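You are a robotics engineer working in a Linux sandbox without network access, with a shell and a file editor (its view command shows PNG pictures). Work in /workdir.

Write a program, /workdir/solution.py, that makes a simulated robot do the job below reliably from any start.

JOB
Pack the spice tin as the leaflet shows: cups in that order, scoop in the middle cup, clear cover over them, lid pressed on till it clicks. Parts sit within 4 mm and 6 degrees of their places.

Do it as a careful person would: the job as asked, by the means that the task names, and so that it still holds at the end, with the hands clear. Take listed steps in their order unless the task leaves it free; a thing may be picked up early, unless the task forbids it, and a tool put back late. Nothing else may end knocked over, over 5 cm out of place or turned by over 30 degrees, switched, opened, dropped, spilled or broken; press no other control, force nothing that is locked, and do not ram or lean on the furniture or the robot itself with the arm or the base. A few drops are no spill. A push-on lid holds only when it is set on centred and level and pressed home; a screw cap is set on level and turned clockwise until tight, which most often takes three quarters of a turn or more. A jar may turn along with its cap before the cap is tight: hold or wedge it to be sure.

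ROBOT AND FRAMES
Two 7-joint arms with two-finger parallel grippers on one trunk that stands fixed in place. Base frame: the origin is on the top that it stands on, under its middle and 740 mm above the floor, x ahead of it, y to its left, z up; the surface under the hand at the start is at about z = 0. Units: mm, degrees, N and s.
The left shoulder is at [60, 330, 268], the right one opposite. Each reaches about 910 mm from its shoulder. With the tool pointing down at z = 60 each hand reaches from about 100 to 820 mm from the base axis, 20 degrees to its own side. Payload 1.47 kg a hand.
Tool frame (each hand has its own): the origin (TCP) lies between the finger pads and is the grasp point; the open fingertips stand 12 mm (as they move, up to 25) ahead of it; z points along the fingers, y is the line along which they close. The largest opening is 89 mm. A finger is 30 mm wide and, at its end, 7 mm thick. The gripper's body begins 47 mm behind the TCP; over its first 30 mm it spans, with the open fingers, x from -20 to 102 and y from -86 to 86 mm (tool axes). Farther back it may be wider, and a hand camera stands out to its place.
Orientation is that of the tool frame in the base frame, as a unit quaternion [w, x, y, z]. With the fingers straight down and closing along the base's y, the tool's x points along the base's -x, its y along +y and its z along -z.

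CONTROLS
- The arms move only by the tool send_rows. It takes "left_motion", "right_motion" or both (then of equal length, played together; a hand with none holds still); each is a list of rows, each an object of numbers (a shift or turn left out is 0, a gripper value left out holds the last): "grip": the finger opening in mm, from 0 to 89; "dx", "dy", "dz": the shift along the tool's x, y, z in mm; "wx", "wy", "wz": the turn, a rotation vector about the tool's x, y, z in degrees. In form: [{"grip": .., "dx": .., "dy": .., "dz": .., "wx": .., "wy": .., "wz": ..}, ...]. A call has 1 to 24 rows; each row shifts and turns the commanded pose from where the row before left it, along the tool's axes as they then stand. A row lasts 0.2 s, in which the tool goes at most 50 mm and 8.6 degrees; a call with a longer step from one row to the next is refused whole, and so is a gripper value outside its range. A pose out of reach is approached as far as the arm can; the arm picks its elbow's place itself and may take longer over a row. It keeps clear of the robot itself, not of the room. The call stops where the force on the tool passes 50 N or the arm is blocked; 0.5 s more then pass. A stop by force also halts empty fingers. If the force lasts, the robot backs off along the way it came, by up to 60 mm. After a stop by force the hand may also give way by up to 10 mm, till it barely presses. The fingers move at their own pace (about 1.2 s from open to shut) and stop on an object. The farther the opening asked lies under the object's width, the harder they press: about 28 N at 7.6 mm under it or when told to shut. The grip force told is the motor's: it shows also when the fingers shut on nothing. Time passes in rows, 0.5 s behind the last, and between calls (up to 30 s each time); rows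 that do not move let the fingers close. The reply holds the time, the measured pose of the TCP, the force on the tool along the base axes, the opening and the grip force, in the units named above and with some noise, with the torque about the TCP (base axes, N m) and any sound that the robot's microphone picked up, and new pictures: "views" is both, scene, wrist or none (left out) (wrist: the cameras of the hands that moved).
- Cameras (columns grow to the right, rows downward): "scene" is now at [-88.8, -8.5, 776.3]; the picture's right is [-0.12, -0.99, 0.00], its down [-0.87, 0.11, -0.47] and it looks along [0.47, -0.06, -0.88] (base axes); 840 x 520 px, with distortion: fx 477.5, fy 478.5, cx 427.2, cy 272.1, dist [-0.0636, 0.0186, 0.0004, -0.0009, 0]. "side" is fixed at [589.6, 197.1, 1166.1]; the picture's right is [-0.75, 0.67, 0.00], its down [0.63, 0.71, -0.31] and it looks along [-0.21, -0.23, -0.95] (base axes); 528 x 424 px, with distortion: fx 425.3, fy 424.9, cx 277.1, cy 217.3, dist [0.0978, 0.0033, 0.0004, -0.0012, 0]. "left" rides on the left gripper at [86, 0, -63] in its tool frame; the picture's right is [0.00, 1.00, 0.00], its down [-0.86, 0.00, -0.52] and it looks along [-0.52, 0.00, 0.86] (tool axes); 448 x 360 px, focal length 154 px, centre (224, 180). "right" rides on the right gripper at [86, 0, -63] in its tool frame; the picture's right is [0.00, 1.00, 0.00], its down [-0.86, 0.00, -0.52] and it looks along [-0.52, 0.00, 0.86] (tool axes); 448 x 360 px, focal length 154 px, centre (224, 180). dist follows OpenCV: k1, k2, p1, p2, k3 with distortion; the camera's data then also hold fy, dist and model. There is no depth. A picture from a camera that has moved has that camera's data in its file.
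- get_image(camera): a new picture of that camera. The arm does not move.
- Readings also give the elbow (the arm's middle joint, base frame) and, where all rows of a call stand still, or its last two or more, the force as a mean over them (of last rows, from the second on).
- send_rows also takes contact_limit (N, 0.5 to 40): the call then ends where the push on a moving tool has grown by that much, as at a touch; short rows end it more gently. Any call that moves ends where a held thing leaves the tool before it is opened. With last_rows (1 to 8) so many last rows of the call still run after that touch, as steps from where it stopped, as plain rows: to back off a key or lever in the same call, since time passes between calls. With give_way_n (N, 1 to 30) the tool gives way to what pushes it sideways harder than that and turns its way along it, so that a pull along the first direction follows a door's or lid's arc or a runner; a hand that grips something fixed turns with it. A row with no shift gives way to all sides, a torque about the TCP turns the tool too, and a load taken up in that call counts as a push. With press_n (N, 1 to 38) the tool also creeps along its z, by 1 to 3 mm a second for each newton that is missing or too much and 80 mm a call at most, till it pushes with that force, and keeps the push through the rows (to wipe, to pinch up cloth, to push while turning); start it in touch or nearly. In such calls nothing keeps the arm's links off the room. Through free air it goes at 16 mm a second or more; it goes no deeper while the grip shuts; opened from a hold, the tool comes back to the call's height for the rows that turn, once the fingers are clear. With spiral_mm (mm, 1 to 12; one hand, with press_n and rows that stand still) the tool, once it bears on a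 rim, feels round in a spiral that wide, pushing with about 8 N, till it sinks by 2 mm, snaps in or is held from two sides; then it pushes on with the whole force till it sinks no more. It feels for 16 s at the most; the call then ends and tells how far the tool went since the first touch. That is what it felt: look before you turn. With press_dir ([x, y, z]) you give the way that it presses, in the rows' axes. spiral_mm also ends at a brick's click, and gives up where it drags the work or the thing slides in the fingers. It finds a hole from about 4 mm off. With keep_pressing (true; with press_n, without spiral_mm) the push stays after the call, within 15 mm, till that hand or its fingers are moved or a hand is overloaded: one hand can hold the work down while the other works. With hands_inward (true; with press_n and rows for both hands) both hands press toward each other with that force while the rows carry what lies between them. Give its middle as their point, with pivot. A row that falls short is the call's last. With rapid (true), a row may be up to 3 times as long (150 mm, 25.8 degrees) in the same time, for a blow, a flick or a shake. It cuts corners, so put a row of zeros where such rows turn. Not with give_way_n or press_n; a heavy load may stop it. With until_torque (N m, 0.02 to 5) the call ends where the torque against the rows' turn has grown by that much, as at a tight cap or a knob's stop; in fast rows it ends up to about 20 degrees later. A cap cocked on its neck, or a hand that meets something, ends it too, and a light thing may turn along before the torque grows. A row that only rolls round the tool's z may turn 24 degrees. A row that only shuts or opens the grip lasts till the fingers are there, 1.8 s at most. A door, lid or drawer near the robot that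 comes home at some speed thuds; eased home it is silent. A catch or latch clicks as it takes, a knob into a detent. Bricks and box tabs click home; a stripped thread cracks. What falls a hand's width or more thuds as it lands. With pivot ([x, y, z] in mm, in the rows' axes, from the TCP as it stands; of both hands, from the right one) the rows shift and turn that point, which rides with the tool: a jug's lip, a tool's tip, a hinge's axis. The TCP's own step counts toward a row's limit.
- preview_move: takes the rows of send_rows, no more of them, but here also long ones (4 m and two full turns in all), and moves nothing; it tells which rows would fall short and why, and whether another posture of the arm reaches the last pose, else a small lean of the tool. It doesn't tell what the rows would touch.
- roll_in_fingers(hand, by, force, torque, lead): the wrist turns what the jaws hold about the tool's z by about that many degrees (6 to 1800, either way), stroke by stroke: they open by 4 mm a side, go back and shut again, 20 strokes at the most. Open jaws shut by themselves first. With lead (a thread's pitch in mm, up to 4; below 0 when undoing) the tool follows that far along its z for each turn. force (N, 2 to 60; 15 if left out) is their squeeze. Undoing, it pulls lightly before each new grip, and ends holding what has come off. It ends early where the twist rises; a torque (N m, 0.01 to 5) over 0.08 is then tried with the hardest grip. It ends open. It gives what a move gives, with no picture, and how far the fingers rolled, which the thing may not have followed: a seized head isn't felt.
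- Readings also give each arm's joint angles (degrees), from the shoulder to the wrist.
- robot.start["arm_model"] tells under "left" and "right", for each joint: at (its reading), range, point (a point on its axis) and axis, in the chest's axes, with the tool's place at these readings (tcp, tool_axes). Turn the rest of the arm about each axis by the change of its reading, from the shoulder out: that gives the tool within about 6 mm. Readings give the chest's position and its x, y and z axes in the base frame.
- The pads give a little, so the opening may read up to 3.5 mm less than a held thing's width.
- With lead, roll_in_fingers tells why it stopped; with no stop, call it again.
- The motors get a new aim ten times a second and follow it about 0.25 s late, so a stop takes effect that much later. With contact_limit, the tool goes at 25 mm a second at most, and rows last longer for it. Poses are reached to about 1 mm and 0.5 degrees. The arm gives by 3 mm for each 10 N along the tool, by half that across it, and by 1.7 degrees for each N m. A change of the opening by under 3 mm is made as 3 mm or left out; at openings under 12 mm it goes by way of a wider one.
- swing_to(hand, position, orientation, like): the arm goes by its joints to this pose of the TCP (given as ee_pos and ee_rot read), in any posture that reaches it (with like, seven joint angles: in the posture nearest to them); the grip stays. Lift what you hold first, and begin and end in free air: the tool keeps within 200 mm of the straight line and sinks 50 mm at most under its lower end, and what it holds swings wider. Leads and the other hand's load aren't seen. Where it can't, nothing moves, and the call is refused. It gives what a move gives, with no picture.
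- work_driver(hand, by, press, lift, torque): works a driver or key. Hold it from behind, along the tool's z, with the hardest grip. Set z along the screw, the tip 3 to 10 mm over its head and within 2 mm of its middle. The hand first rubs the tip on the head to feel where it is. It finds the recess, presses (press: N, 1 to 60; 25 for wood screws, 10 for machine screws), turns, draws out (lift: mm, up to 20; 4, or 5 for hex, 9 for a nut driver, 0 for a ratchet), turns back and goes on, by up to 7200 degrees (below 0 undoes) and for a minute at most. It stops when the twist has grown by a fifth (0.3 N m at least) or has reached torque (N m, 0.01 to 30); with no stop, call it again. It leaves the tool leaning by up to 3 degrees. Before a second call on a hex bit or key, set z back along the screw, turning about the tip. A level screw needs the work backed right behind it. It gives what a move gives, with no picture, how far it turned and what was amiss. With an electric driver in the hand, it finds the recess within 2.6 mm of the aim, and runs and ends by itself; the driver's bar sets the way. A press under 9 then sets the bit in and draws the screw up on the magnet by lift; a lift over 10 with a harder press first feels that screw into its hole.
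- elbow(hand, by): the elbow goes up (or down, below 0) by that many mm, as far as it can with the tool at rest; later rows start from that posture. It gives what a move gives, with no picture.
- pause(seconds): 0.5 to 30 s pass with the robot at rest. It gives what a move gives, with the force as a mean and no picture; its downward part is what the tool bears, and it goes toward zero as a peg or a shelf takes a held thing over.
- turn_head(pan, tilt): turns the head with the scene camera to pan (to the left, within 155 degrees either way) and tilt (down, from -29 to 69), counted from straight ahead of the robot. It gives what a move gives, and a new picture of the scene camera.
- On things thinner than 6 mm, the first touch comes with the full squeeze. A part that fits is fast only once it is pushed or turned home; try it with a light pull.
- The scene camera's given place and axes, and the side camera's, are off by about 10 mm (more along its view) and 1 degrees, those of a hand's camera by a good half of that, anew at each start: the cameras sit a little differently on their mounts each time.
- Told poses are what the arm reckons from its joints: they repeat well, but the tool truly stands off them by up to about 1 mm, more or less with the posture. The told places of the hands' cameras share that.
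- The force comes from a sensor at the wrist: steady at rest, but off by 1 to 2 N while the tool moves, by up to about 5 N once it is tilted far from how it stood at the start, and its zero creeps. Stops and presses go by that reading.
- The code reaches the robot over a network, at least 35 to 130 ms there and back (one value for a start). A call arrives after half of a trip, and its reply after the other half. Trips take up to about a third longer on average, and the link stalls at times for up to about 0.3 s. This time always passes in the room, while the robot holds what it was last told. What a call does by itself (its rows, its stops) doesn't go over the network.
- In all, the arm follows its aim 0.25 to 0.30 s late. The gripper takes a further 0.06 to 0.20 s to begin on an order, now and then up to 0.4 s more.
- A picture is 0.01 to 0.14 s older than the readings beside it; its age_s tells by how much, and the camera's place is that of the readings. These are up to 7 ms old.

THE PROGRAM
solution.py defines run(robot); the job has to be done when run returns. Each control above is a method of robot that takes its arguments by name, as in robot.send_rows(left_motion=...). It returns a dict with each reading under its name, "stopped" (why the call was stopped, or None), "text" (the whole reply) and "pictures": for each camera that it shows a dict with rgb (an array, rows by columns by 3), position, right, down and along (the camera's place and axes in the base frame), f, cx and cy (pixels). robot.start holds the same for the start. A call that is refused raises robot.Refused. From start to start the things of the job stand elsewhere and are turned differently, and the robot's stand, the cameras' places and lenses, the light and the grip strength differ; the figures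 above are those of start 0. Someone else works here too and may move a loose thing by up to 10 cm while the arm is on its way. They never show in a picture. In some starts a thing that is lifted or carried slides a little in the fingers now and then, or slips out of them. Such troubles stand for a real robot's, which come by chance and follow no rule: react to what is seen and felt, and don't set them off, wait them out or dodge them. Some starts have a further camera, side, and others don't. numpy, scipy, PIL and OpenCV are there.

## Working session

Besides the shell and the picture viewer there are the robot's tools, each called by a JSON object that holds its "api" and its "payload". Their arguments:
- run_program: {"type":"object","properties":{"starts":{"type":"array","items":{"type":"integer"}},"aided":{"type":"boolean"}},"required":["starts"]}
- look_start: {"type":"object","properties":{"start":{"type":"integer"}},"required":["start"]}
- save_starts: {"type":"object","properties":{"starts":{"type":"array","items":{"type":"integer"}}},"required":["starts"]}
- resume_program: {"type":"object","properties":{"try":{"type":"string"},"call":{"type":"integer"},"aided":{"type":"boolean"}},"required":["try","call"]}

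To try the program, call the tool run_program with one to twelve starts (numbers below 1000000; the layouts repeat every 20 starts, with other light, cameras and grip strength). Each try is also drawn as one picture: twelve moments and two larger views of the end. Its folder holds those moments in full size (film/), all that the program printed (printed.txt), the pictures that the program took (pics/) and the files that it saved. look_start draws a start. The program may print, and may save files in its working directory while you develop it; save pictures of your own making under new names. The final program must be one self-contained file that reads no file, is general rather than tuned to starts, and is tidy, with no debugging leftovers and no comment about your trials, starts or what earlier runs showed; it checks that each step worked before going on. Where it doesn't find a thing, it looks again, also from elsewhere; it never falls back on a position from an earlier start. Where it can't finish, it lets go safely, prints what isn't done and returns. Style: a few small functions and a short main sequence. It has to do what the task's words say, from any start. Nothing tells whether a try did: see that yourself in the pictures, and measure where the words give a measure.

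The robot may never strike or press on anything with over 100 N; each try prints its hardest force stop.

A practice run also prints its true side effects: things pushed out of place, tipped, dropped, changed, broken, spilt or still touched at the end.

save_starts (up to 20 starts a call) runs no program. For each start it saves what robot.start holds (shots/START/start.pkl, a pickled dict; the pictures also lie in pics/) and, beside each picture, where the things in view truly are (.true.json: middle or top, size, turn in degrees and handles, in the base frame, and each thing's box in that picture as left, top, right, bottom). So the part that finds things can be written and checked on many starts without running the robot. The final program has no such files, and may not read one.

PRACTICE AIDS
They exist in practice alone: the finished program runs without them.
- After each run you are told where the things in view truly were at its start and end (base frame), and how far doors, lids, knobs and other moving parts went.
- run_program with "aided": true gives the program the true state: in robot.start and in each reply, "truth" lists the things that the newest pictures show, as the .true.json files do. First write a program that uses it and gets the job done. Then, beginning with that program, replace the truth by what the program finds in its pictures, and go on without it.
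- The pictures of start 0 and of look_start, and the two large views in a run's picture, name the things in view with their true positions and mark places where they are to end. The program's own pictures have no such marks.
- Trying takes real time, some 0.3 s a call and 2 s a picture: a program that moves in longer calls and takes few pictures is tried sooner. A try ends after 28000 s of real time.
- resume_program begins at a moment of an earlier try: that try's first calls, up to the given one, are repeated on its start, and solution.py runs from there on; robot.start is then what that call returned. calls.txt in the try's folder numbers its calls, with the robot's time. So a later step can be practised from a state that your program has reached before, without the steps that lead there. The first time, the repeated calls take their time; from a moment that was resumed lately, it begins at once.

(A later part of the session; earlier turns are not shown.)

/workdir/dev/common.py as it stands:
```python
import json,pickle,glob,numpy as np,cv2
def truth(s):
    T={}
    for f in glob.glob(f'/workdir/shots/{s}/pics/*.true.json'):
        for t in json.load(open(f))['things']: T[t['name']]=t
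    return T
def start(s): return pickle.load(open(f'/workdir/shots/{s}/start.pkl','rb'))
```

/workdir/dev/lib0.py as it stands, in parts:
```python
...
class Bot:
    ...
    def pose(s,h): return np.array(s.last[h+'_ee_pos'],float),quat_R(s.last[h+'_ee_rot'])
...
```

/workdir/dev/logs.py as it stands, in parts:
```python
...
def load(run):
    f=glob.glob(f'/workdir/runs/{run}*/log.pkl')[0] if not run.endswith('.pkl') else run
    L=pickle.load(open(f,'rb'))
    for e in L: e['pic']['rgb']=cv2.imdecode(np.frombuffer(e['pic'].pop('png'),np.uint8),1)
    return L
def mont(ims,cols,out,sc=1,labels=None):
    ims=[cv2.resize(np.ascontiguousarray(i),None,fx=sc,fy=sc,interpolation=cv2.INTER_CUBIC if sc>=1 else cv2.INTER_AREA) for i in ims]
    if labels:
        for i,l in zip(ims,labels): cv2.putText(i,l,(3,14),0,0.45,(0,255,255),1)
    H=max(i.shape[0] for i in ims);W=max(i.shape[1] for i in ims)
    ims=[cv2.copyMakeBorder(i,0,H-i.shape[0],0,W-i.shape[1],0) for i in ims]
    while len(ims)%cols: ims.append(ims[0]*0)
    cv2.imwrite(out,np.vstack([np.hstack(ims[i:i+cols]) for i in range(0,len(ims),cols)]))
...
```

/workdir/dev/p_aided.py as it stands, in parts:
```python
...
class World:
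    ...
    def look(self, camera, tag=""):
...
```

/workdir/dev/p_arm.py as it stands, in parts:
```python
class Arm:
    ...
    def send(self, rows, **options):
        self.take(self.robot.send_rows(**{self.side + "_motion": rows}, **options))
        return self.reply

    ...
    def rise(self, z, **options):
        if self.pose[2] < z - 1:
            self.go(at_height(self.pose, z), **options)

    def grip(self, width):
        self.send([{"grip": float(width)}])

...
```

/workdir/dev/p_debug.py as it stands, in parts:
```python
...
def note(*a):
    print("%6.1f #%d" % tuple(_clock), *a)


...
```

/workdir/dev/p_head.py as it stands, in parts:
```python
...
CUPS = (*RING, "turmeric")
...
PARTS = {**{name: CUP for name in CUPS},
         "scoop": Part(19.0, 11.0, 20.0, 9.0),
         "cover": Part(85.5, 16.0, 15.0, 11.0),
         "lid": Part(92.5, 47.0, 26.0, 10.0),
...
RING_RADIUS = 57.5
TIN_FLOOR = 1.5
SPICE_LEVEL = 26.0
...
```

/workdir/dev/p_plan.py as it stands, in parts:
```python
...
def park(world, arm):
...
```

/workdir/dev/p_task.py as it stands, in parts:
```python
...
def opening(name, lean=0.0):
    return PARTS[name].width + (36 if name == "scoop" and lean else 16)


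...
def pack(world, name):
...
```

View /workdir/view/a.png

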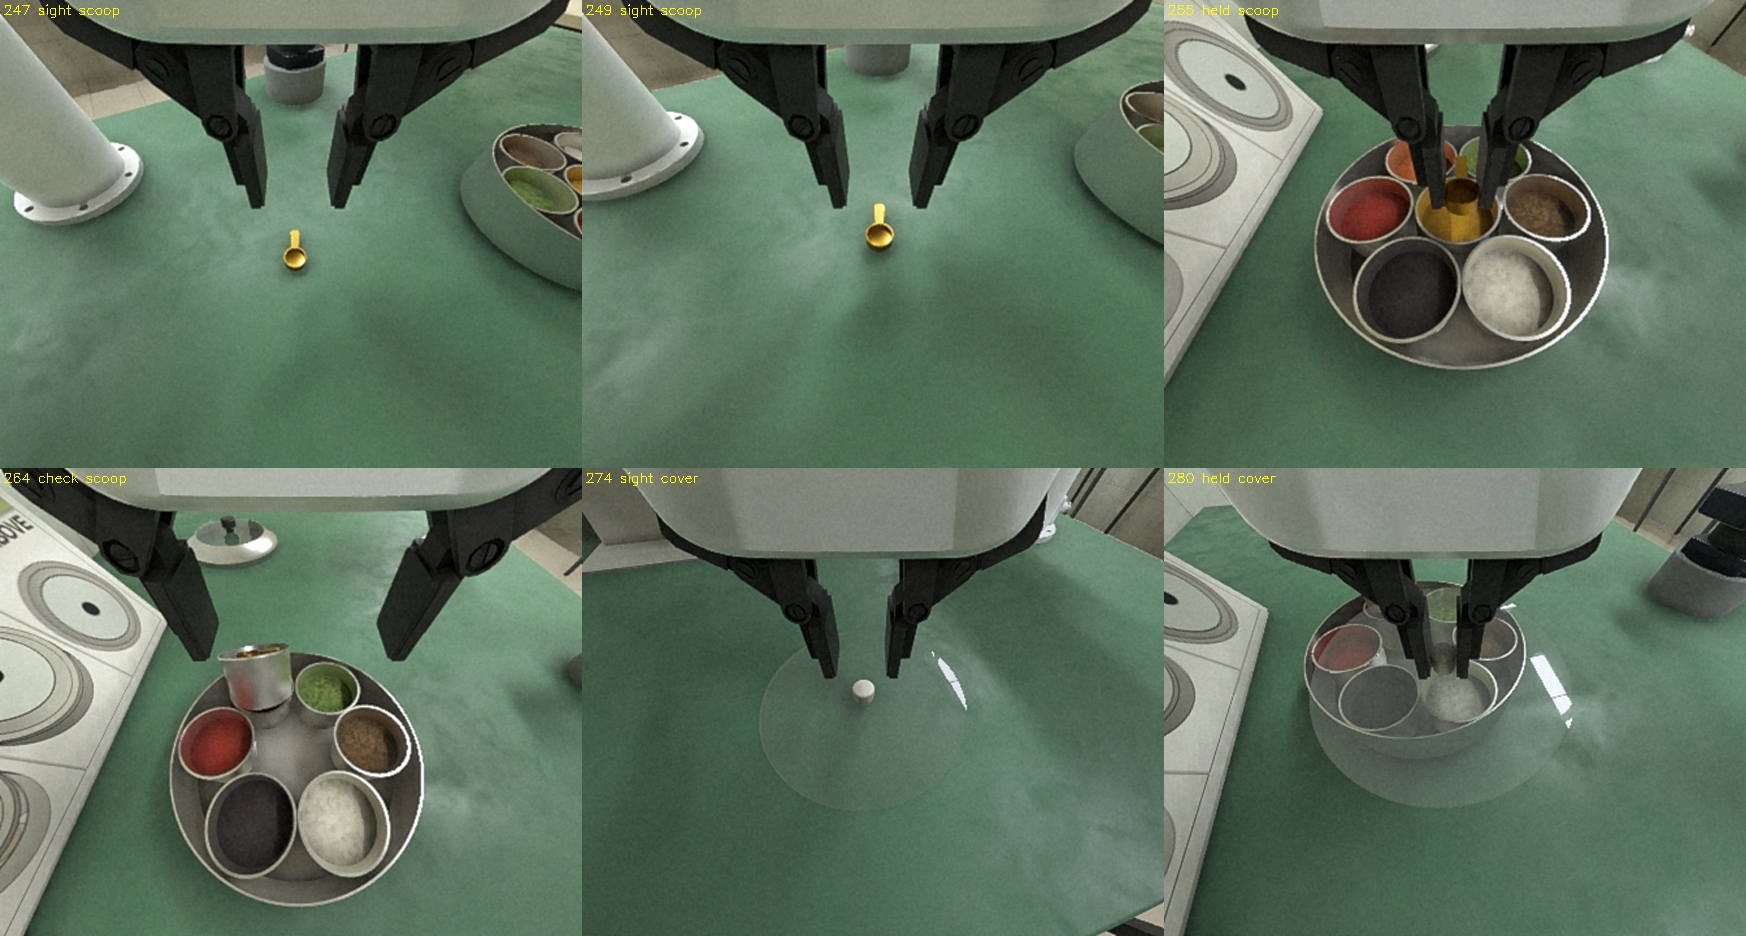

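```bash
cd /workdir; sed -i 's/^TIN_FLOOR = 1.5/TIN_FLOOR = 4.0/; s/"scoop": Part(19.0, 11.0, 20.0, 9.0)/"scoop": Part(19.0, 11.0, 20.0, 5.0)/; s/"cover": Part(85.5, 16.0, 15.0, 11.0)/"cover": Part(85.5, 16.0, 17.0, 11.0)/' dev/p_head.py
cat > dev/t_end.py <<'EOF'


def let_go(arm, name, wider=7):
    arm.grip(arm.width + (3.2 if name == "scoop" else wider))
    note("opened", arm.width, arm.reply[arm.side + "_ft_force"])
    arm.send([{}]*3); note("rest", arm.reply[arm.side + "_ft_force"])
    arm.rise(arm.pose[2] + 20, step=5)
    arm.send([{}]*3); note("rest", arm.reply[arm.side + "_ft_force"])
    arm.rise(max(arm.pose[2] + 20, 110), step=15)


def run(robot):
    print(list(robot.start.keys()))
    if "arm_model" not in robot.start:
        robot.start["arm_model"] = {"left": {"point": [[60, 330, 0]]}, "right": {"point": [[60, -330, 0]]}}
    world = World(robot)
    world.arms[0].parked = True
    world.packed = list(CUPS)
    for cam in ("scene", "left", "right"):
        world.look(cam, "survey")
    try:
        for name in ("scoop", "cover", "lid"):
            pack(world, name)
    except Trouble as trouble:
        print("Not finished:", trouble)
    for arm in world.arms:
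        park(world, arm)
    world.look("scene", "end")
EOF
cat dev/p_head.py dev/p_arm.py dev/p_plan.py dev/p_aided.py dev/p_task.py dev/t_end.py dev/p_debug.py > solution.py
```

```text
(no output)
```

{"api": "resume_program", "payload": {"try": "007_start1", "call": 242, "aided": true}}

```text
start 1: the program ran to its end; ended at 392 s after 103 calls; force stops 0; side effects: none; picture: runs/009_start1/film.png
truly, at the start (base frame, mm): round spice tin middle [374.0, 82.0, 24.0], turned -78.0 degrees; turmeric cup middle [249.0, -82.0, 20.0], turned -117.0 degrees; chilli powder cup middle [312.0, 287.0, 20.0], turned -72.0 degrees; mustard seed cup middle [212.0, 90.0, 20.0], turned 42.0 degrees; urad dal cup middle [470.0, 318.0, 20.0], turned 80.0 degrees; cumin seed cup middle [412.0, -80.0, 20.0], turned 163.0 degrees; fennel seed cup middle [119.0, 184.0, 20.0], turned 42.0 degrees; red lentil cup middle [205.0, 364.0, 20.0], turned -72.0 degrees; brass spice scoop middle [269.0, -170.0, 6.0], turned 148.0 degrees; clear inner cover middle [407.0, 606.0, 8.0], turned -21.0 degrees; spice tin lid middle [497.0, -353.0, 24.0], turned -130.0 degrees; leaflet middle [645.0, 98.0, 133.0], turned -89.0 degrees
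truly, at the end (base frame, mm): round spice tin middle [374.0, 83.0, 24.0], turned -78.0 degrees; turmeric cup middle [375.0, 83.0, 24.0], turned -115.0 degrees; chilli powder cup middle [433.0, 82.0, 24.0], turned -129.0 degrees; mustard seed cup middle [402.0, 134.0, 24.0], turned 67.0 degrees; urad dal cup middle [345.0, 133.0, 24.0], turned 80.0 degrees; cumin seed cup middle [317.0, 80.0, 24.0], turned -155.0 degrees; fennel seed cup middle [346.0, 33.0, 24.0], turned 41.0 degrees; red lentil cup middle [404.0, 33.0, 24.0], turned -87.0 degrees; brass spice scoop middle [374.0, 82.0, 36.0], turned -90.0 degrees; clear inner cover middle [374.0, 85.0, 52.0], turned -21.0 degrees; spice tin lid middle [374.0, 83.0, 63.0], turned -130.0 degrees
er [0. 0.] {'name': 'clear inner cover', 'centre': [374.0, 82.0, 52.0], 'size': [171.0, 171.0, 16.0], 'yaw': -21.0, 'tilt': 0, 'foot_top_z': [44.0, 60.0]} [374.  82.]
 340.4 #58 follow left [366.3  53.  150.   75.2   0. ] miss [ 0.2 -0.2  0.2] 0.34 
 344.1 #60 follow left [250. 620. 380.  90.   0.] miss [ 0.2  0.7 -1.3] 0.44 
 344.1 #61 PLAN lid right [ 497. -353.   62.  -60.    0.] [374.  82. 120. -60.   0.]
 347.1 #63 follow right [ 497.  -353.   126.8  -60.     0. ] miss [-0.3  0.6 -0.4] 0.15 
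 348.5 #65 follow right [ 497.  -353.    86.8  -60.     0. ] miss [ 0.  -0.5 -0.2] 0.26 
 350.4 #67 follow right [ 497.  -353.    61.8  -60.     0. ] miss [-0.3  0.1  0.2] 0.41 
 351.8 #68 gripped lid 27.1
 353.4 #69 follow right [ 497.  -353.   119.8  -60.     0. ] miss [0.  0.1 0.1] 0.11 
 357.6 #71 follow right [374.   82.  119.8 -60.    0. ] miss [ 0.2  0.1 -0.5] 0.26 
 357.6 #72 align lid [-0.2 -0.1 -9.3] [-1.  1.] 0
 358.7 #73 follow right [373.2  83.1 119.8 -60.    0. ] miss [ 0.  -0.4  0.1] 0.32 
 361.5 #74 follow right [373.2  83.1  86.3 -60.    0. ] miss [-0.2 -0.2 16.5] 0.16 stopped in row 11 (right hand): the force on the tool changed by as much as was asked; the commanded pose now lies on the row's line, as far along as the tool got
 362.5 #75 touched True 46.60000000000001
 365.1 #76 press 10 46.400000000000006 [-1.8, -4.4, 8.5] {'left_mean force': [0.4, 0.1, -0.2], 'right_mean force': [-1.64, -3.98, 8.09]}
 367.8 #77 EXTRA send_rows {'heard': 'snap'}
 367.8 #77 press 20 45.0 [-4.0, -8.6, 17.4] {'left_mean force': [0.43, 0.09, -0.24], 'right_mean force': [-3.18, -8.27, 16.83], 'heard': 'snap'}
 370.4 #78 press 30 35.0 [-6.3, -8.7, 28.1] {'left_mean force': [0.45, 0.09, -0.23], 'right_mean force': [-5.23, -8.71, 23.57]}
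 373.0 #79 press 38 34.900000000000006 [-7.7, -11.8, 34.7] {'left_mean force': [0.46, 0.09, -0.22], 'right_mean force': [-7.86, -12.3, 35.34]}
 376.1 #81 opened 41.5 [-0.3, 0.0, 0.4]
 377.4 #82 rest [0.0, 0.0, 0.4]
 379.5 #83 follow right [372.6  86.5 111.2 -59.9   0. ] miss [  0.2  -3.4 -18.1] 0.14 
 380.6 #84 TROUBLE the right hand did not get through
 382.7 #87 follow right [372.8  83.1 150.  -60.    0.1] miss [ 0.7  0.6 -0.1] 0.11 
 382.7 #88 TROUBLE no hand reaches the lid
 383.8 #91 TROUBLE no hand reaches the lid
 384.9 #94 TROUBLE no hand reaches the lid
 385.9 #97 TROUBLE no hand reaches the lid
Not finished: the lid is not packed
 391.4 #102 follow right [ 250. -620.  380.  -90.    0.] miss [-1.7  0.6  1.4] 0.28 
END cpu 2.0
```

```bash
cd /workdir; cut -c1-260 runs/009_start1/printed.txt | head -75; python dev/logs.py 009_start1 1.0 4 "sight,held,check,trouble lid"
```

```text
['stopped', 'text', 't', 'left_ee_pos', 'left_ee_rot', 'left_ft_force', 'left_torque', 'left_width', 'left_grip_force', 'left_joint angles', 'left_elbow', 'right_ee_pos', 'right_ee_rot', 'right_ft_force', 'right_torque', 'right_width', 'right_grip_force', 'rig
 275.3 #4 PLAN scoop right [ 269. -170.   31.  -32.    0.] [374.  82.  89.  90.   0.]
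 278.2 #6 follow right [ 269. -170.  110.  -32.    0.] miss [-0.4  0.1  0. ] 0.05 
 279.5 #8 follow right [ 269. -170.   70.  -32.    0.] miss [-0.6 -0.3  0.4] 0.23 
 282.0 #10 follow right [ 269. -170.   31.  -32.    0.] miss [0.8 0.4 0.2] 0.23 
 283.5 #11 gripped scoop 19.6
 285.1 #12 follow right [ 269. -170.   89.  -32.    0.] miss [-0.5 -0.8 -0.2] 0.35 
 289.4 #14 follow right [374.  82.  89.  90.   0.] miss [-0.4  0.6 -0.5] 0.2 
 289.4 #15 align scoop [  0.4  -0.6 -20.5] [0. 0.] 0.0
 290.5 #16 follow right [373.6  82.6  89.   90.    0. ] miss [ 0.1 -0.5  0.6] 0.2 
 292.6 #17 follow right [373.6  82.6  66.5  90.    0. ] miss [0.  0.7 0.6] 0.44 
 294.0 #18 follow right [373.6  82.6  57.5  90.    0. ] miss [ 0.6 -0.1  4.2] 0.72 stopped in row 4 (right hand): the force on the tool changed by as much as was asked; the commanded pose now lies on the row's line, as far along as the tool got
 295.0 #19 touched True 30.200000000000003
 296.1 #20 opened 23.2 [0.1, 0.4, 0.1]
 297.3 #21 rest [0.2, 0.1, 0.1]
 298.9 #22 follow right [374.1  82.4  81.7  90.2   0.6] miss [-0.3  0.1 -0.2] 0.2 
 300.1 #23 rest [0.1, 0.4, -0.1]
 301.4 #24 follow right [374.1  82.4 110.   90.2   0.6] miss [ 0.1 -0.1 -0.4] 0.2 
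 303.0 #26 follow right [374.1  52.  125.   90.2   0. ] miss [-0.6 -0.6  0.2] 0.51 
 303.0 #27 RESULT scoop [ 0. -1.] {'name': 'brass spice scoop', 'centre': [374.0, 81.0, 36.0], 'size': [38.0, 20.0, 11.0], 'yaw': -90.0, 'tilt': 0, 'foot_top_z': [30.0, 41.0]} [374.  82.]
 304.2 #28 follow right [374.1  52.  150.   90.2   0. ] miss [0.6 0.5 0.2] 0.35 
 309.5 #30 follow right [ 259.9 -566.2  361.6  -75.6    0. ] miss [ 0.5  0.  -0.2] 0.41 
 310.7 #31 follow right [ 250. -620.  380.  -90.    0.] miss [ 0.2 -0.3  0.2] 0.28 
 310.7 #32 PLAN cover left [407. 606.  30.  75.   0.] [374.  82.  88.  75.   0.]
 313.1 #34 follow left [407. 606. 110.  75.   0.] miss [-0.7  0.3 -0.3] 0.44 
 314.4 #36 follow left [407. 606.  70.  75.   0.] miss [ 0.5 -0.1  0. ] 0.39 
 317.1 #38 follow left [407. 606.  30.  75.   0.] miss [ 0.4 -0.1  0.3] 0.28 
 318.6 #39 gripped cover 17.2
 320.2 #40 follow left [407. 606.  88.  75.   0.] miss [-0.3 -0.5  0.3] 0.38 
 324.8 #42 follow left [374.  82.  88.  75.   0.] miss [ 3.6 -0.5  0.1] 0.33 
 324.8 #43 align cover [ -0.6   0.5 -14.1] [-3.  0.] 0
 325.9 #44 follow left [374.6  81.5  88.   75.    0. ] miss [-0.5  0.  -0.3] 0.42 
 325.9 #45 align cover [ -0.1   0.5 -12.7] [0. 0.] 0
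 327.1 #46 follow left [374.1  81.5  88.   75.    0. ] miss [0.1 0.5 0.1] 0.38 
 328.5 #47 follow left [374.1  81.5  77.7  75.    0. ] miss [ 0.1 -0.2  0.1] 0.62 
 329.8 #48 follow left [374.1  81.5  68.7  75.    0. ] miss [0.2 0.2 5.5] 0.33 stopped in row 4 (left hand): the force on the tool changed by as much as was asked; the commanded pose now lies on the row's line, as far along as the tool got
 330.9 #49 touched True 45.5
 332.1 #50 opened 24.0 [0.1, 0.1, -0.1]
 333.3 #51 rest [0.1, 0.1, -0.4]
 335.0 #52 follow left [374.3  81.8  94.2  75.2   0.3] miss [-0.3 -0.1  0.4] 0.5 
 336.2 #53 rest [0.1, 0.1, -0.2]
 337.4 #54 follow left [374.3  81.8 114.2  75.2   0.3] miss [-0.1  0.1  0. ] 0.11 
 339.3 #56 follow left [366.3  53.  125.   75.2   0. ] miss [ 0.4  0.2 -0.5] 0.28 
 339.3 #57 RESULT cover [0. 0.] {'name': 'clear inner cover', 'centre': [374.0, 82.0, 52.0], 'size': [171.0, 171.0, 16.0], 'yaw': -21.0, 'tilt': 0, 'foot_top_z': [44.0, 60.0]} [374.  82.]
 340.4 #58 follow left [366.3  53.  150.   75.2   0. ] miss [ 0.2 -0.2  0.2] 0.34 
 344.1 #60 follow left [250. 620. 380.  90.   0.] miss [ 0.2  0.7 -1.3] 0.44 
 344.1 #61 PLAN lid right [ 497. -353.   62.  -60.    0.] [374.  82. 120. -60.   0.]
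 347.1 #63 follow right [ 497.  -353.   126.8  -60.     0. ] miss [-0.3  0.6 -0.4] 0.15 
 348.5 #65 follow right [ 497.  -353.    86.8  -60.     0. ] miss [ 0.  -0.5 -0.2] 0.26 
 350.4 #67 follow right [ 497.  -353.    61.8  -60.     0. ] miss [-0.3  0.1  0.2] 0.41 
 351.8 #68 gripped lid 27.1
 353.4 #69 follow right [ 497.  -353.   119.8  -60.     0. ] miss [0.  0.1 0.1] 0.11 
 357.6 #71 follow right [374.   82.  119.8 -60.    0. ] miss [ 0.2  0.1 -0.5] 0.26 
 357.6 #72 align lid [-0.2 -0.1 -9.3] [-1.  1.] 0
 358.7 #73 follow right [373.2  83.1 119.8 -60.    0. ] miss [ 0.  -0.4  0.1] 0.32 
 361.5 #74 follow right [373.2  83.1  86.3 -60.    0. ] miss [-0.2 -0.2 16.5] 0.16 stopped in row 11 (right hand): the force on the tool changed by as much as was asked; the commanded pose now lies on the row's line, as far along as the tool got
 362.5 #75 touched True 46.60000000000001
 365.1 #76 press 10 46.400000000000006 [-1.8, -4.4, 8.5] {'left_mean force': [0.4, 0.1, -0.2], 'right_mean force': [-1.64, -3.98, 8.09]}
 367.8 #77 EXTRA send_rows {'heard': 'snap'}
 367.8 #77 press 20 45.0 [-4.0, -8.6, 17.4] {'left_mean force': [0.43, 0.09, -0.24], 'right_mean force': [-3.18, -8.27, 16.83], 'heard': 'snap'}
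 370.4 #78 press 30 35.0 [-6.3, -8.7, 28.1] {'left_mean force': [0.45, 0.09, -0.23], 'right_mean force': [-5.23, -8.71, 23.57]}
 373.0 #79 press 38 34.900000000000006 [-7.7, -11.8, 34.7] {'left_mean force': [0.46, 0.09, -0.22], 'right_mean force': [-7.86, -12.3, 35.34]}
 376.1 #81 opened 41.5 [-0.3, 0.0, 0.4]
 377.4 #82 rest [0.0, 0.0, 0.4]
 379.5 #83 follow right [372.6  86.5 111.2 -59.9   0. ] miss [  0.2  -3.4 -18.1] 0.14 
 380.6 #84 TROUBLE the right hand did not get through
 382.7 #87 follow right [372.8  83.1 150.  -60.    0.1] miss [ 0.7  0.6 -0.1] 0.11 
 382.7 #88 TROUBLE no hand reaches the lid
 383.8 #91 TROUBLE no hand reaches the lid
 384.9 #94 TROUBLE no hand reaches the lid
 385.9 #97 TROUBLE no hand reaches the lid
Not finished: the lid is not packed
 391.4 #102 follow right [ 250. -620.  380.  -90.    0.] miss [-1.7  0.6  1.4] 0.28 
END cpu 2.0
```

View /workdir/view/a.png

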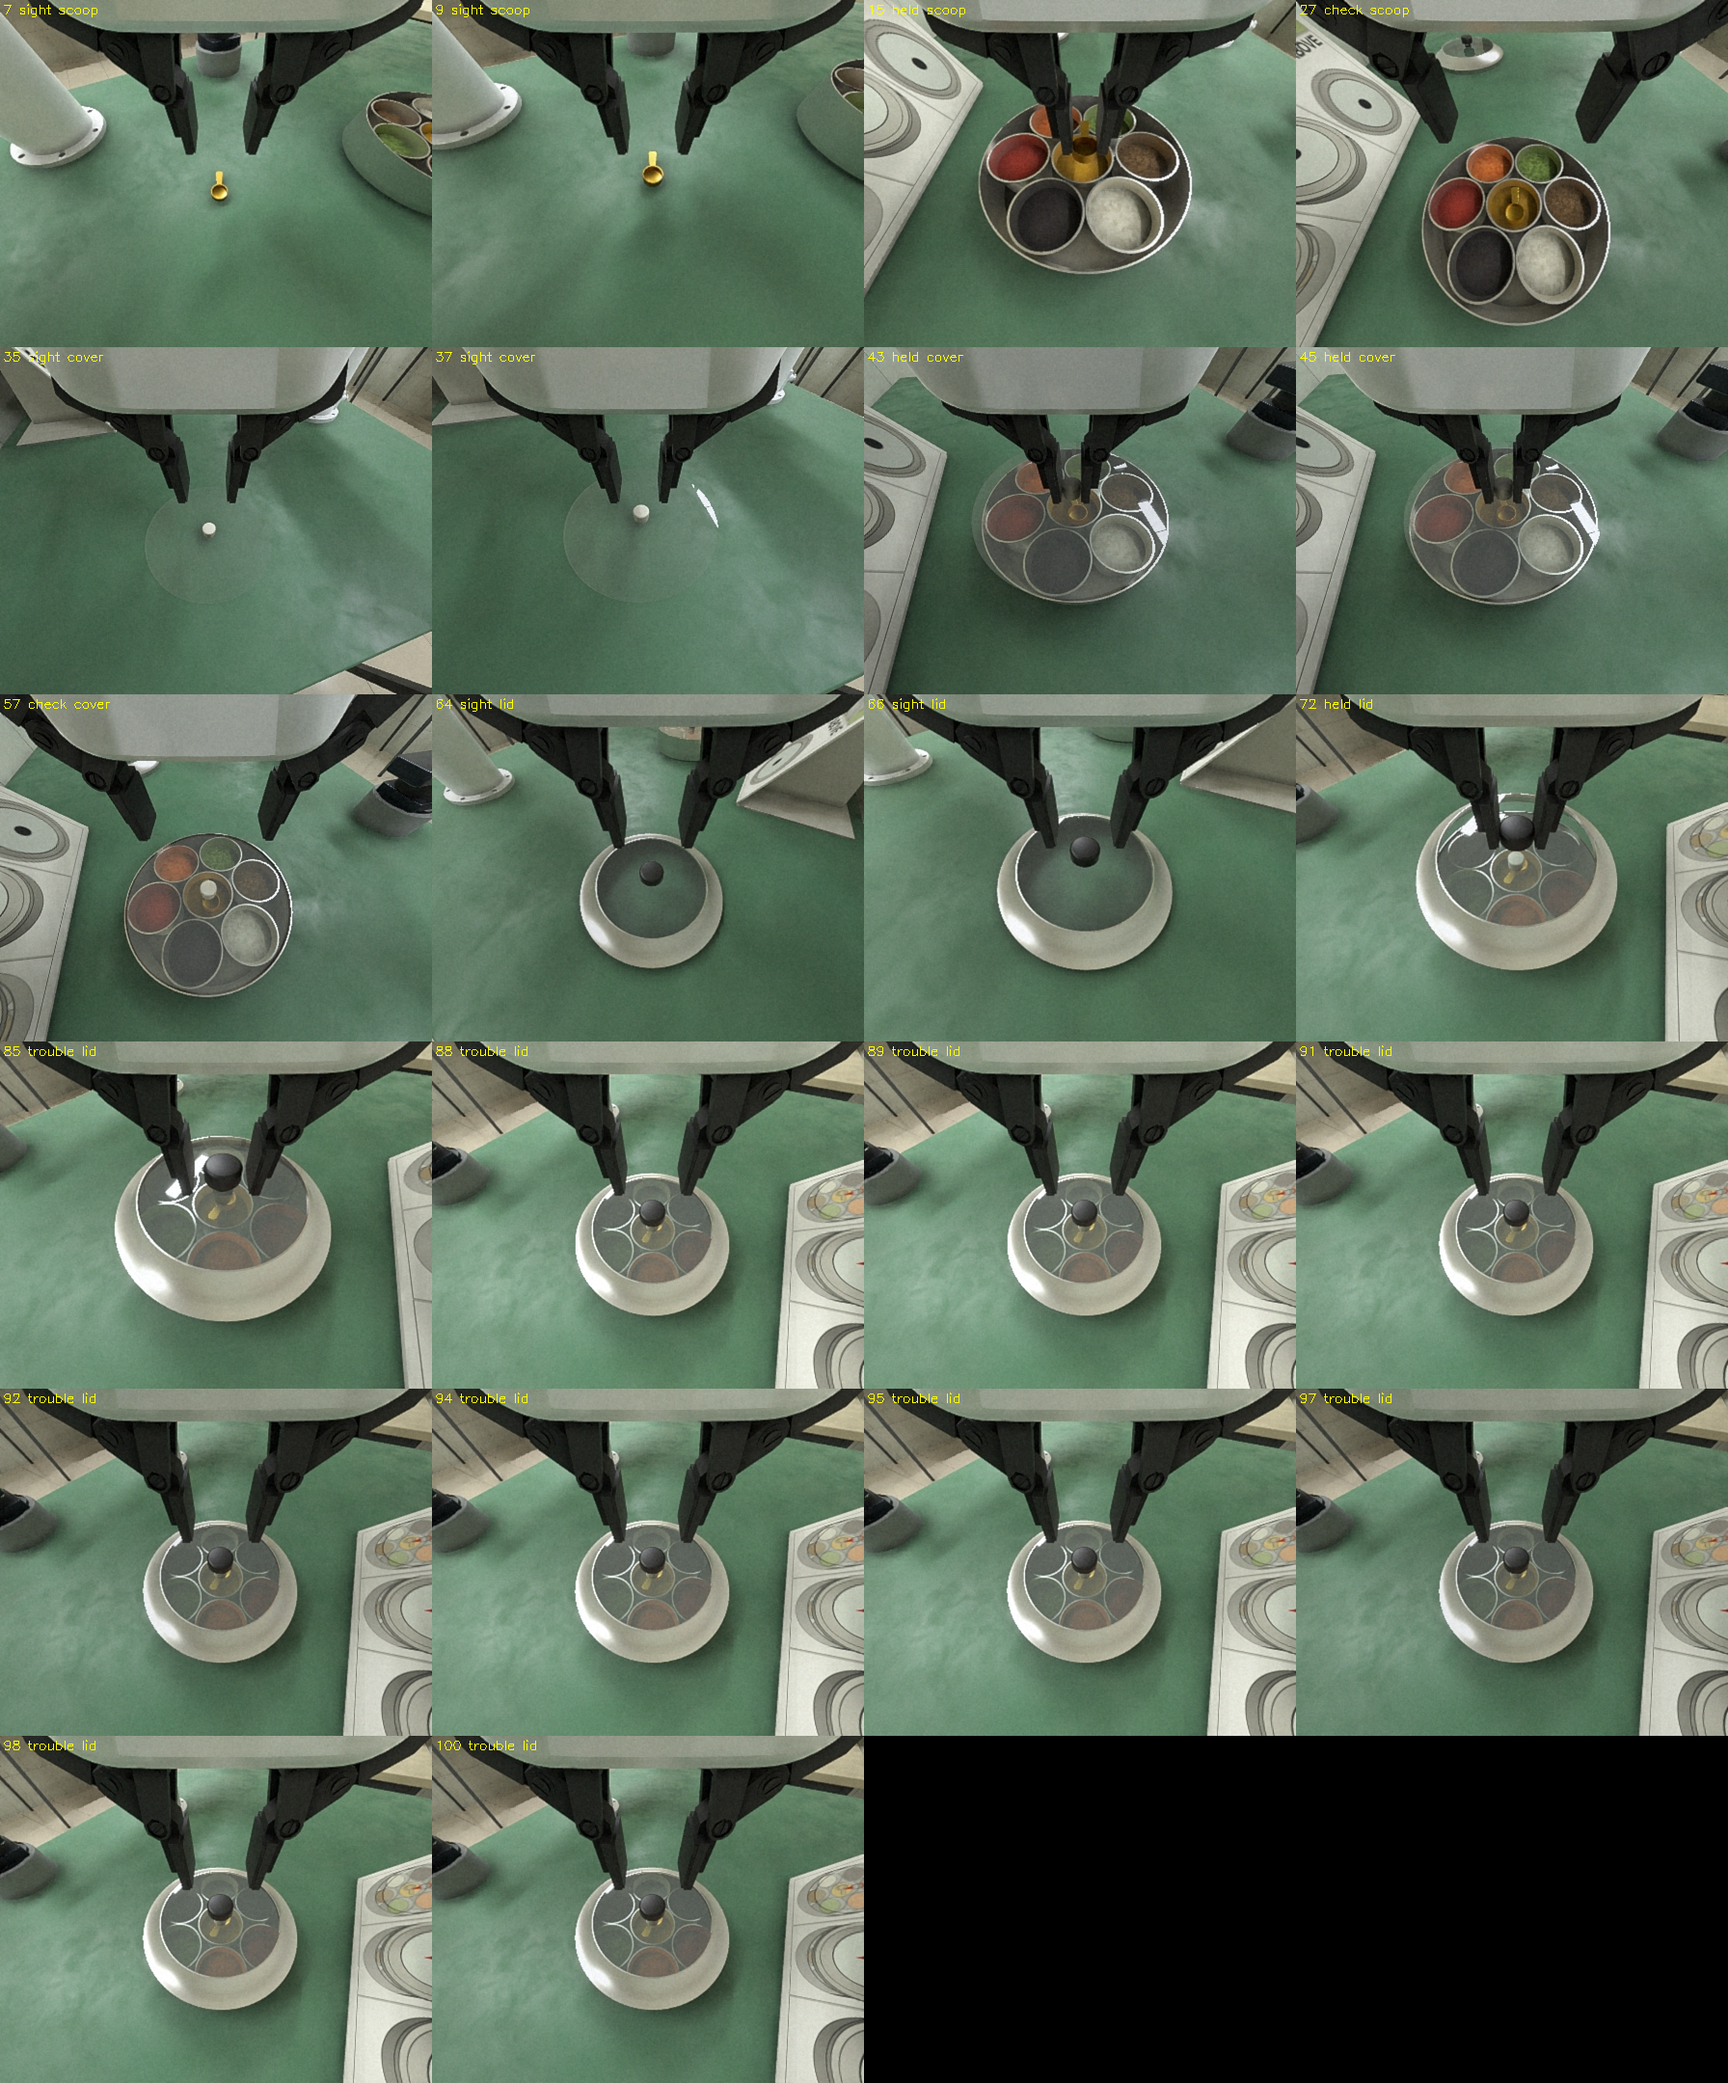

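```bash
cd /workdir
python - <<'EOF'
import sys; sys.path.insert(0,'dev')
from logs import *
ims=[];lab=[]
for r in ('008_start3','008_start7','008_start9','008_start12','008_start18'):
    L=load(r)
    print(r,[(e['call'],e['tag'],e['cam'][0]) for e in L])
    E=[e for e in L if e['tag'].startswith('sight')]
    for e in E[1:8:2]:
        ims.append(e['pic']['rgb'][::-1,::-1,::-1][100:300,100:350]); lab.append(r[4:]+' '+e['tag'])
mont(ims,4,'view/a.png',1.8,lab)
EOF
```

```text
008_start3 [(0, '', 's'), (0, '', 'r'), (0, '', 'l'), (0, '', 's'), (7, 'survey', 's'), (8, 'survey', 'l'), (9, 'survey', 'r'), (14, 'sight mustard', 'l'), (28, 'sight turmeric', 'l'), (42, 'sight cumin', 'l'), (56, 'sight fennel', 'l'), (70, 'sight urad', 'l'), (84, 'sight chilli', 'l'), (98, 'sight lentil', 'l')]
008_start7 [(0, '', 's'), (0, '', 'r'), (0, '', 'l'), (0, '', 's'), (7, 'survey', 's'), (8, 'survey', 'l'), (9, 'survey', 'r'), (13, 'sight cumin', 'r'), (30, 'sight urad', 'l'), (44, 'sight turmeric', 'l'), (58, 'sight chilli', 'l'), (73, 'sight fennel', 'l'), (87, 'sight lentil', 'l')]
008_start9 [(0, '', 's'), (0, '', 'r'), (0, '', 'l'), (0, '', 's'), (7, 'survey', 's'), (8, 'survey', 'l'), (9, 'survey', 'r'), (13, 'sight mustard', 'r'), (27, 'sight fennel', 'r'), (41, 'sight cumin', 'r'), (58, 'sight urad', 'l'), (72, 'sight lentil', 'l'), (86, 'sight turmeric', 'l'), (100, 'sight chilli', 'l')]
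008_start12 [(0, '', 's'), (0, '', 'r'), (0, '', 'l'), (0, '', 's'), (7, 'survey', 's'), (8, 'survey', 'l'), (9, 'survey', 'r'), (13, 'sight cumin', 'r'), (27, 'sight mustard', 'r'), (44, 'sight turmeric', 'l'), (58, 'sight fennel', 'l'), (73, 'sight chilli', 'l'), (87, 'sight lentil', 'l'), (101, 'sight urad', 'l')]
008_start18 [(0, '', 's'), (0, '', 'r'), (0, '', 'l'), (0, '', 's'), (7, 'survey', 's'), (8, 'survey', 'l'), (9, 'survey', 'r'), (13, 'sight mustard', 'r'), (27, 'sight cumin', 'r'), (41, 'sight turmeric', 'r'), (59, 'sight chilli', 'l'), (73, 'sight urad', 'l'), (87, 'sight fennel', 'l'), (101, 'sight lentil', 'l')]
```

View /workdir/view/a.png

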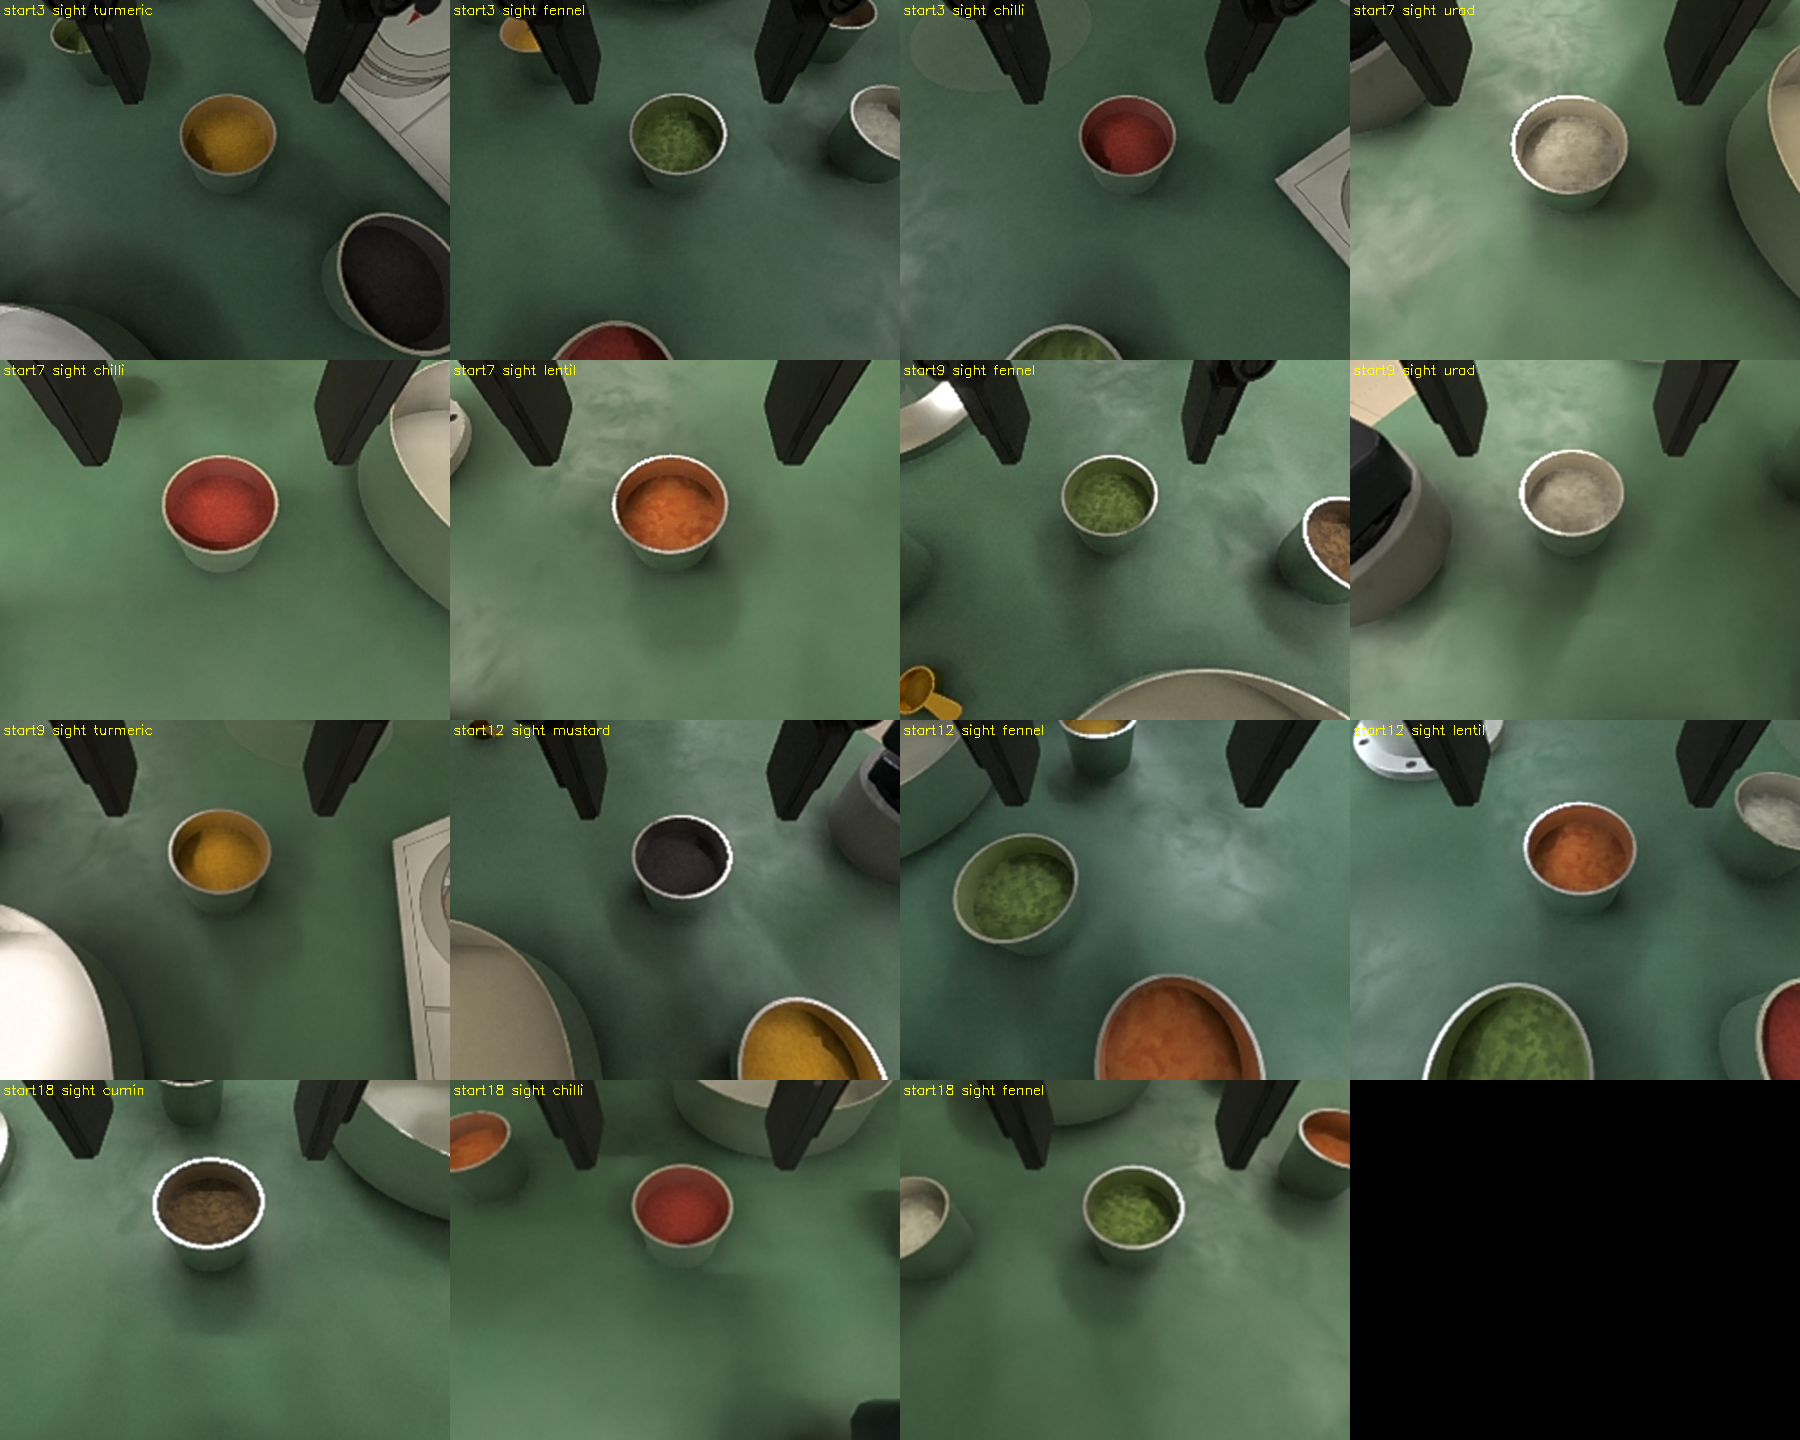

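```bash
cd /workdir; python - <<'EOF'
import sys; sys.path.insert(0,'dev')
from common import *
for s in range(20):
    T=truth(s); st=start(s)
    f=lambda n:(tuple(int(v) for v in T[n]['centre'][:2]),int(T[n]['yaw'])) if n in T else None
    print(s,'tin',f('round spice tin'),'leaf',f('leaflet'),'scoop',f('brass spice scoop'),'cover',f('clear inner cover'),'lid',f('spice tin lid'),st['head pan, tilt'],len(T))
print(T['round spice tin']); print({k:v for k,v in st['pictures']['scene'].items() if k!='rgb'}); print({k:v for k,v in st['pictures']['left'].items() if k!='rgb'})
EOF
python - <<'EOF'
import sys; sys.path.insert(0,'/workdir/dev')
from logs import *
ims=[]
for r in ('008_start3','008_start12'):
    L=load(r)
    E=[e for e in L if e['tag'].startswith('survey')]
    ims.append(np.hstack([cv2.resize(e['pic']['rgb'][:,:,::-1] if e['cam']=='scene' else e['pic']['rgb'][::-1,::-1,::-1],None,fx=1 if e['cam']=='scene' else 520/360,fy=1 if e['cam']=='scene' else 520/360) for e in (E[1],E[0],E[2])]))
cv2.imwrite('/workdir/view/a.png',np.vstack(ims))
EOF
```

```text
0 tin ((366, -74), -102) leaf ((623, -41), -81) scoop ((555, -297), -157) cover ((483, 371), -44) lid ((432, -475), -20) [-6.9, 61.8] 12
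1 tin ((374, 82), -78) leaf ((645, 98), -89) scoop ((269, -170), 148) cover ((407, 606), -21) lid ((497, -353), -130) [7.5, 62.3] 12
2 tin ((340, 200), -90) leaf ((655, 217), -91) scoop ((378, -23), 101) cover ((448, 675), -160) lid ((376, -274), -51) [9.1, 59.1] 12
3 tin ((267, 1), 91) leaf ((641, 54), -93) scoop ((133, -117), 118) cover ((450, 519), 41) lid ((366, -328), -164) [8.6, 62.2] 12
4 tin ((215, 41), -92) leaf ((627, 134), -83) scoop ((379, -82), 116) cover ((239, 496), -165) lid ((493, -368), -154) [8.7, 62.0] 12
5 tin ((332, 115), -99) leaf ((648, 133), -90) scoop ((242, -162), 129) cover ((349, 543), -64) lid ((292, -314), -10) [11.4, 62.6] 12
6 tin ((384, 35), 16) leaf ((633, 116), -88) scoop ((156, -255), 64) cover ((494, 565), -160) lid ((492, -286), 163) [21.3, 68.8] 12
7 tin ((332, 82), -85) leaf ((639, 100), -90) scoop ((250, -235), -84) cover ((476, 504), 145) lid ((507, -319), 77) [12.7, 61.2] 12
8 tin ((211, 93), 1) leaf ((646, 80), -89) scoop ((182, -152), -25) cover ((521, 453), 83) lid ((420, -326), 146) [8.5, 62.1] 12
9 tin ((340, 50), -90) leaf ((639, 52), -89) scoop ((414, -81), 126) cover ((461, 408), -151) lid ((400, -348), -80) [1.9, 63.5] 12
10 tin ((324, -58), -82) leaf ((573, -63), -93) scoop ((165, -316), 160) cover ((342, 384), -129) lid ((407, -525), -140) [-8.8, 61.3] 12
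11 tin ((289, 55), -87) leaf ((603, 76), -90) scoop ((310, -83), -78) cover ((377, 470), 0) lid ((508, -295), -100) [9.4, 64.0] 12
12 tin ((339, 8), -86) leaf ((653, -38), -89) scoop ((248, -274), 121) cover ((402, 518), 106) lid ((396, -364), 93) [8.2, 62.2] 12
13 tin ((387, 59), 13) leaf ((646, -25), -88) scoop ((189, -170), 25) cover ((380, 501), -126) lid ((352, -471), -98) [2.9, 64.4] 12
14 tin ((353, -220), -88) leaf ((636, -121), -85) scoop ((267, -565), 180) cover ((197, 149), -177) lid ((483, -641), -60) [-24.9, 62.5] 12
15 tin ((243, 149), 6) leaf ((638, 189), -86) scoop ((250, -190), 19) cover ((485, 630), -30) lid ((422, -222), -79) [4.0, 60.9] 12
16 tin ((341, 0), -90) leaf ((585, 61), -86) scoop ((299, -300), 116) cover ((323, 485), -22) lid ((321, -454), -74) [1.3, 66.2] 12
17 tin ((340, 0), -90) leaf ((645, 10), -91) scoop ((465, -74), 69) cover ((428, 372), -168) lid ((333, -402), 159) [-3.9, 63.6] 12
18 tin ((321, -21), -79) leaf ((639, -15), -89) scoop ((505, 48), -58) cover ((334, 452), -179) lid ((371, -439), -92) [-2.3, 63.0] 12
19 tin ((334, 197), -2) leaf ((620, 242), -95) scoop ((205, -166), 1) cover ((443, 609), -29) lid ((614, -117), -30) [22.3, 61.5] 12
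{'name': 'round spice tin', 'centre': [334.0, 197.0, 24.0], 'size': [177.0, 177.0, 48.0], 'yaw': -2.0, 'tilt': 0, 'foot_top_z': [0.0, 48.0], 'box': [35, 77, 131, 159]}
{'position': array([-93.2,  27.3, 776.7]), 'right': array([ 0.3788, -0.9255,  0.    ]), 'down': array([-0.813 , -0.3328, -0.4778]), 'along': array([ 0.4422,  0.181 , -0.8785]), 'f': 364.5, 'cx': 427.2, 'cy': 272.1, 'fy': 365.3, 'dist': array([-0.0636,  0.0186,  0.0004, -0.0009,  0.    ]), 'model': 'radial', 'age_s': 0.032}
{'position': array([263.5, 517.7, 411.4]), 'right': array([1.e-04, 1.e+00, 4.e-04]), 'down': array([ 8.561e-01, -3.000e-04,  5.169e-01]), 'along': array([ 5.169e-01,  3.000e-04, -8.561e-01]), 'f': 154.0, 'cx': 224.0, 'cy': 180.0, 'age_s': 0.038}
```

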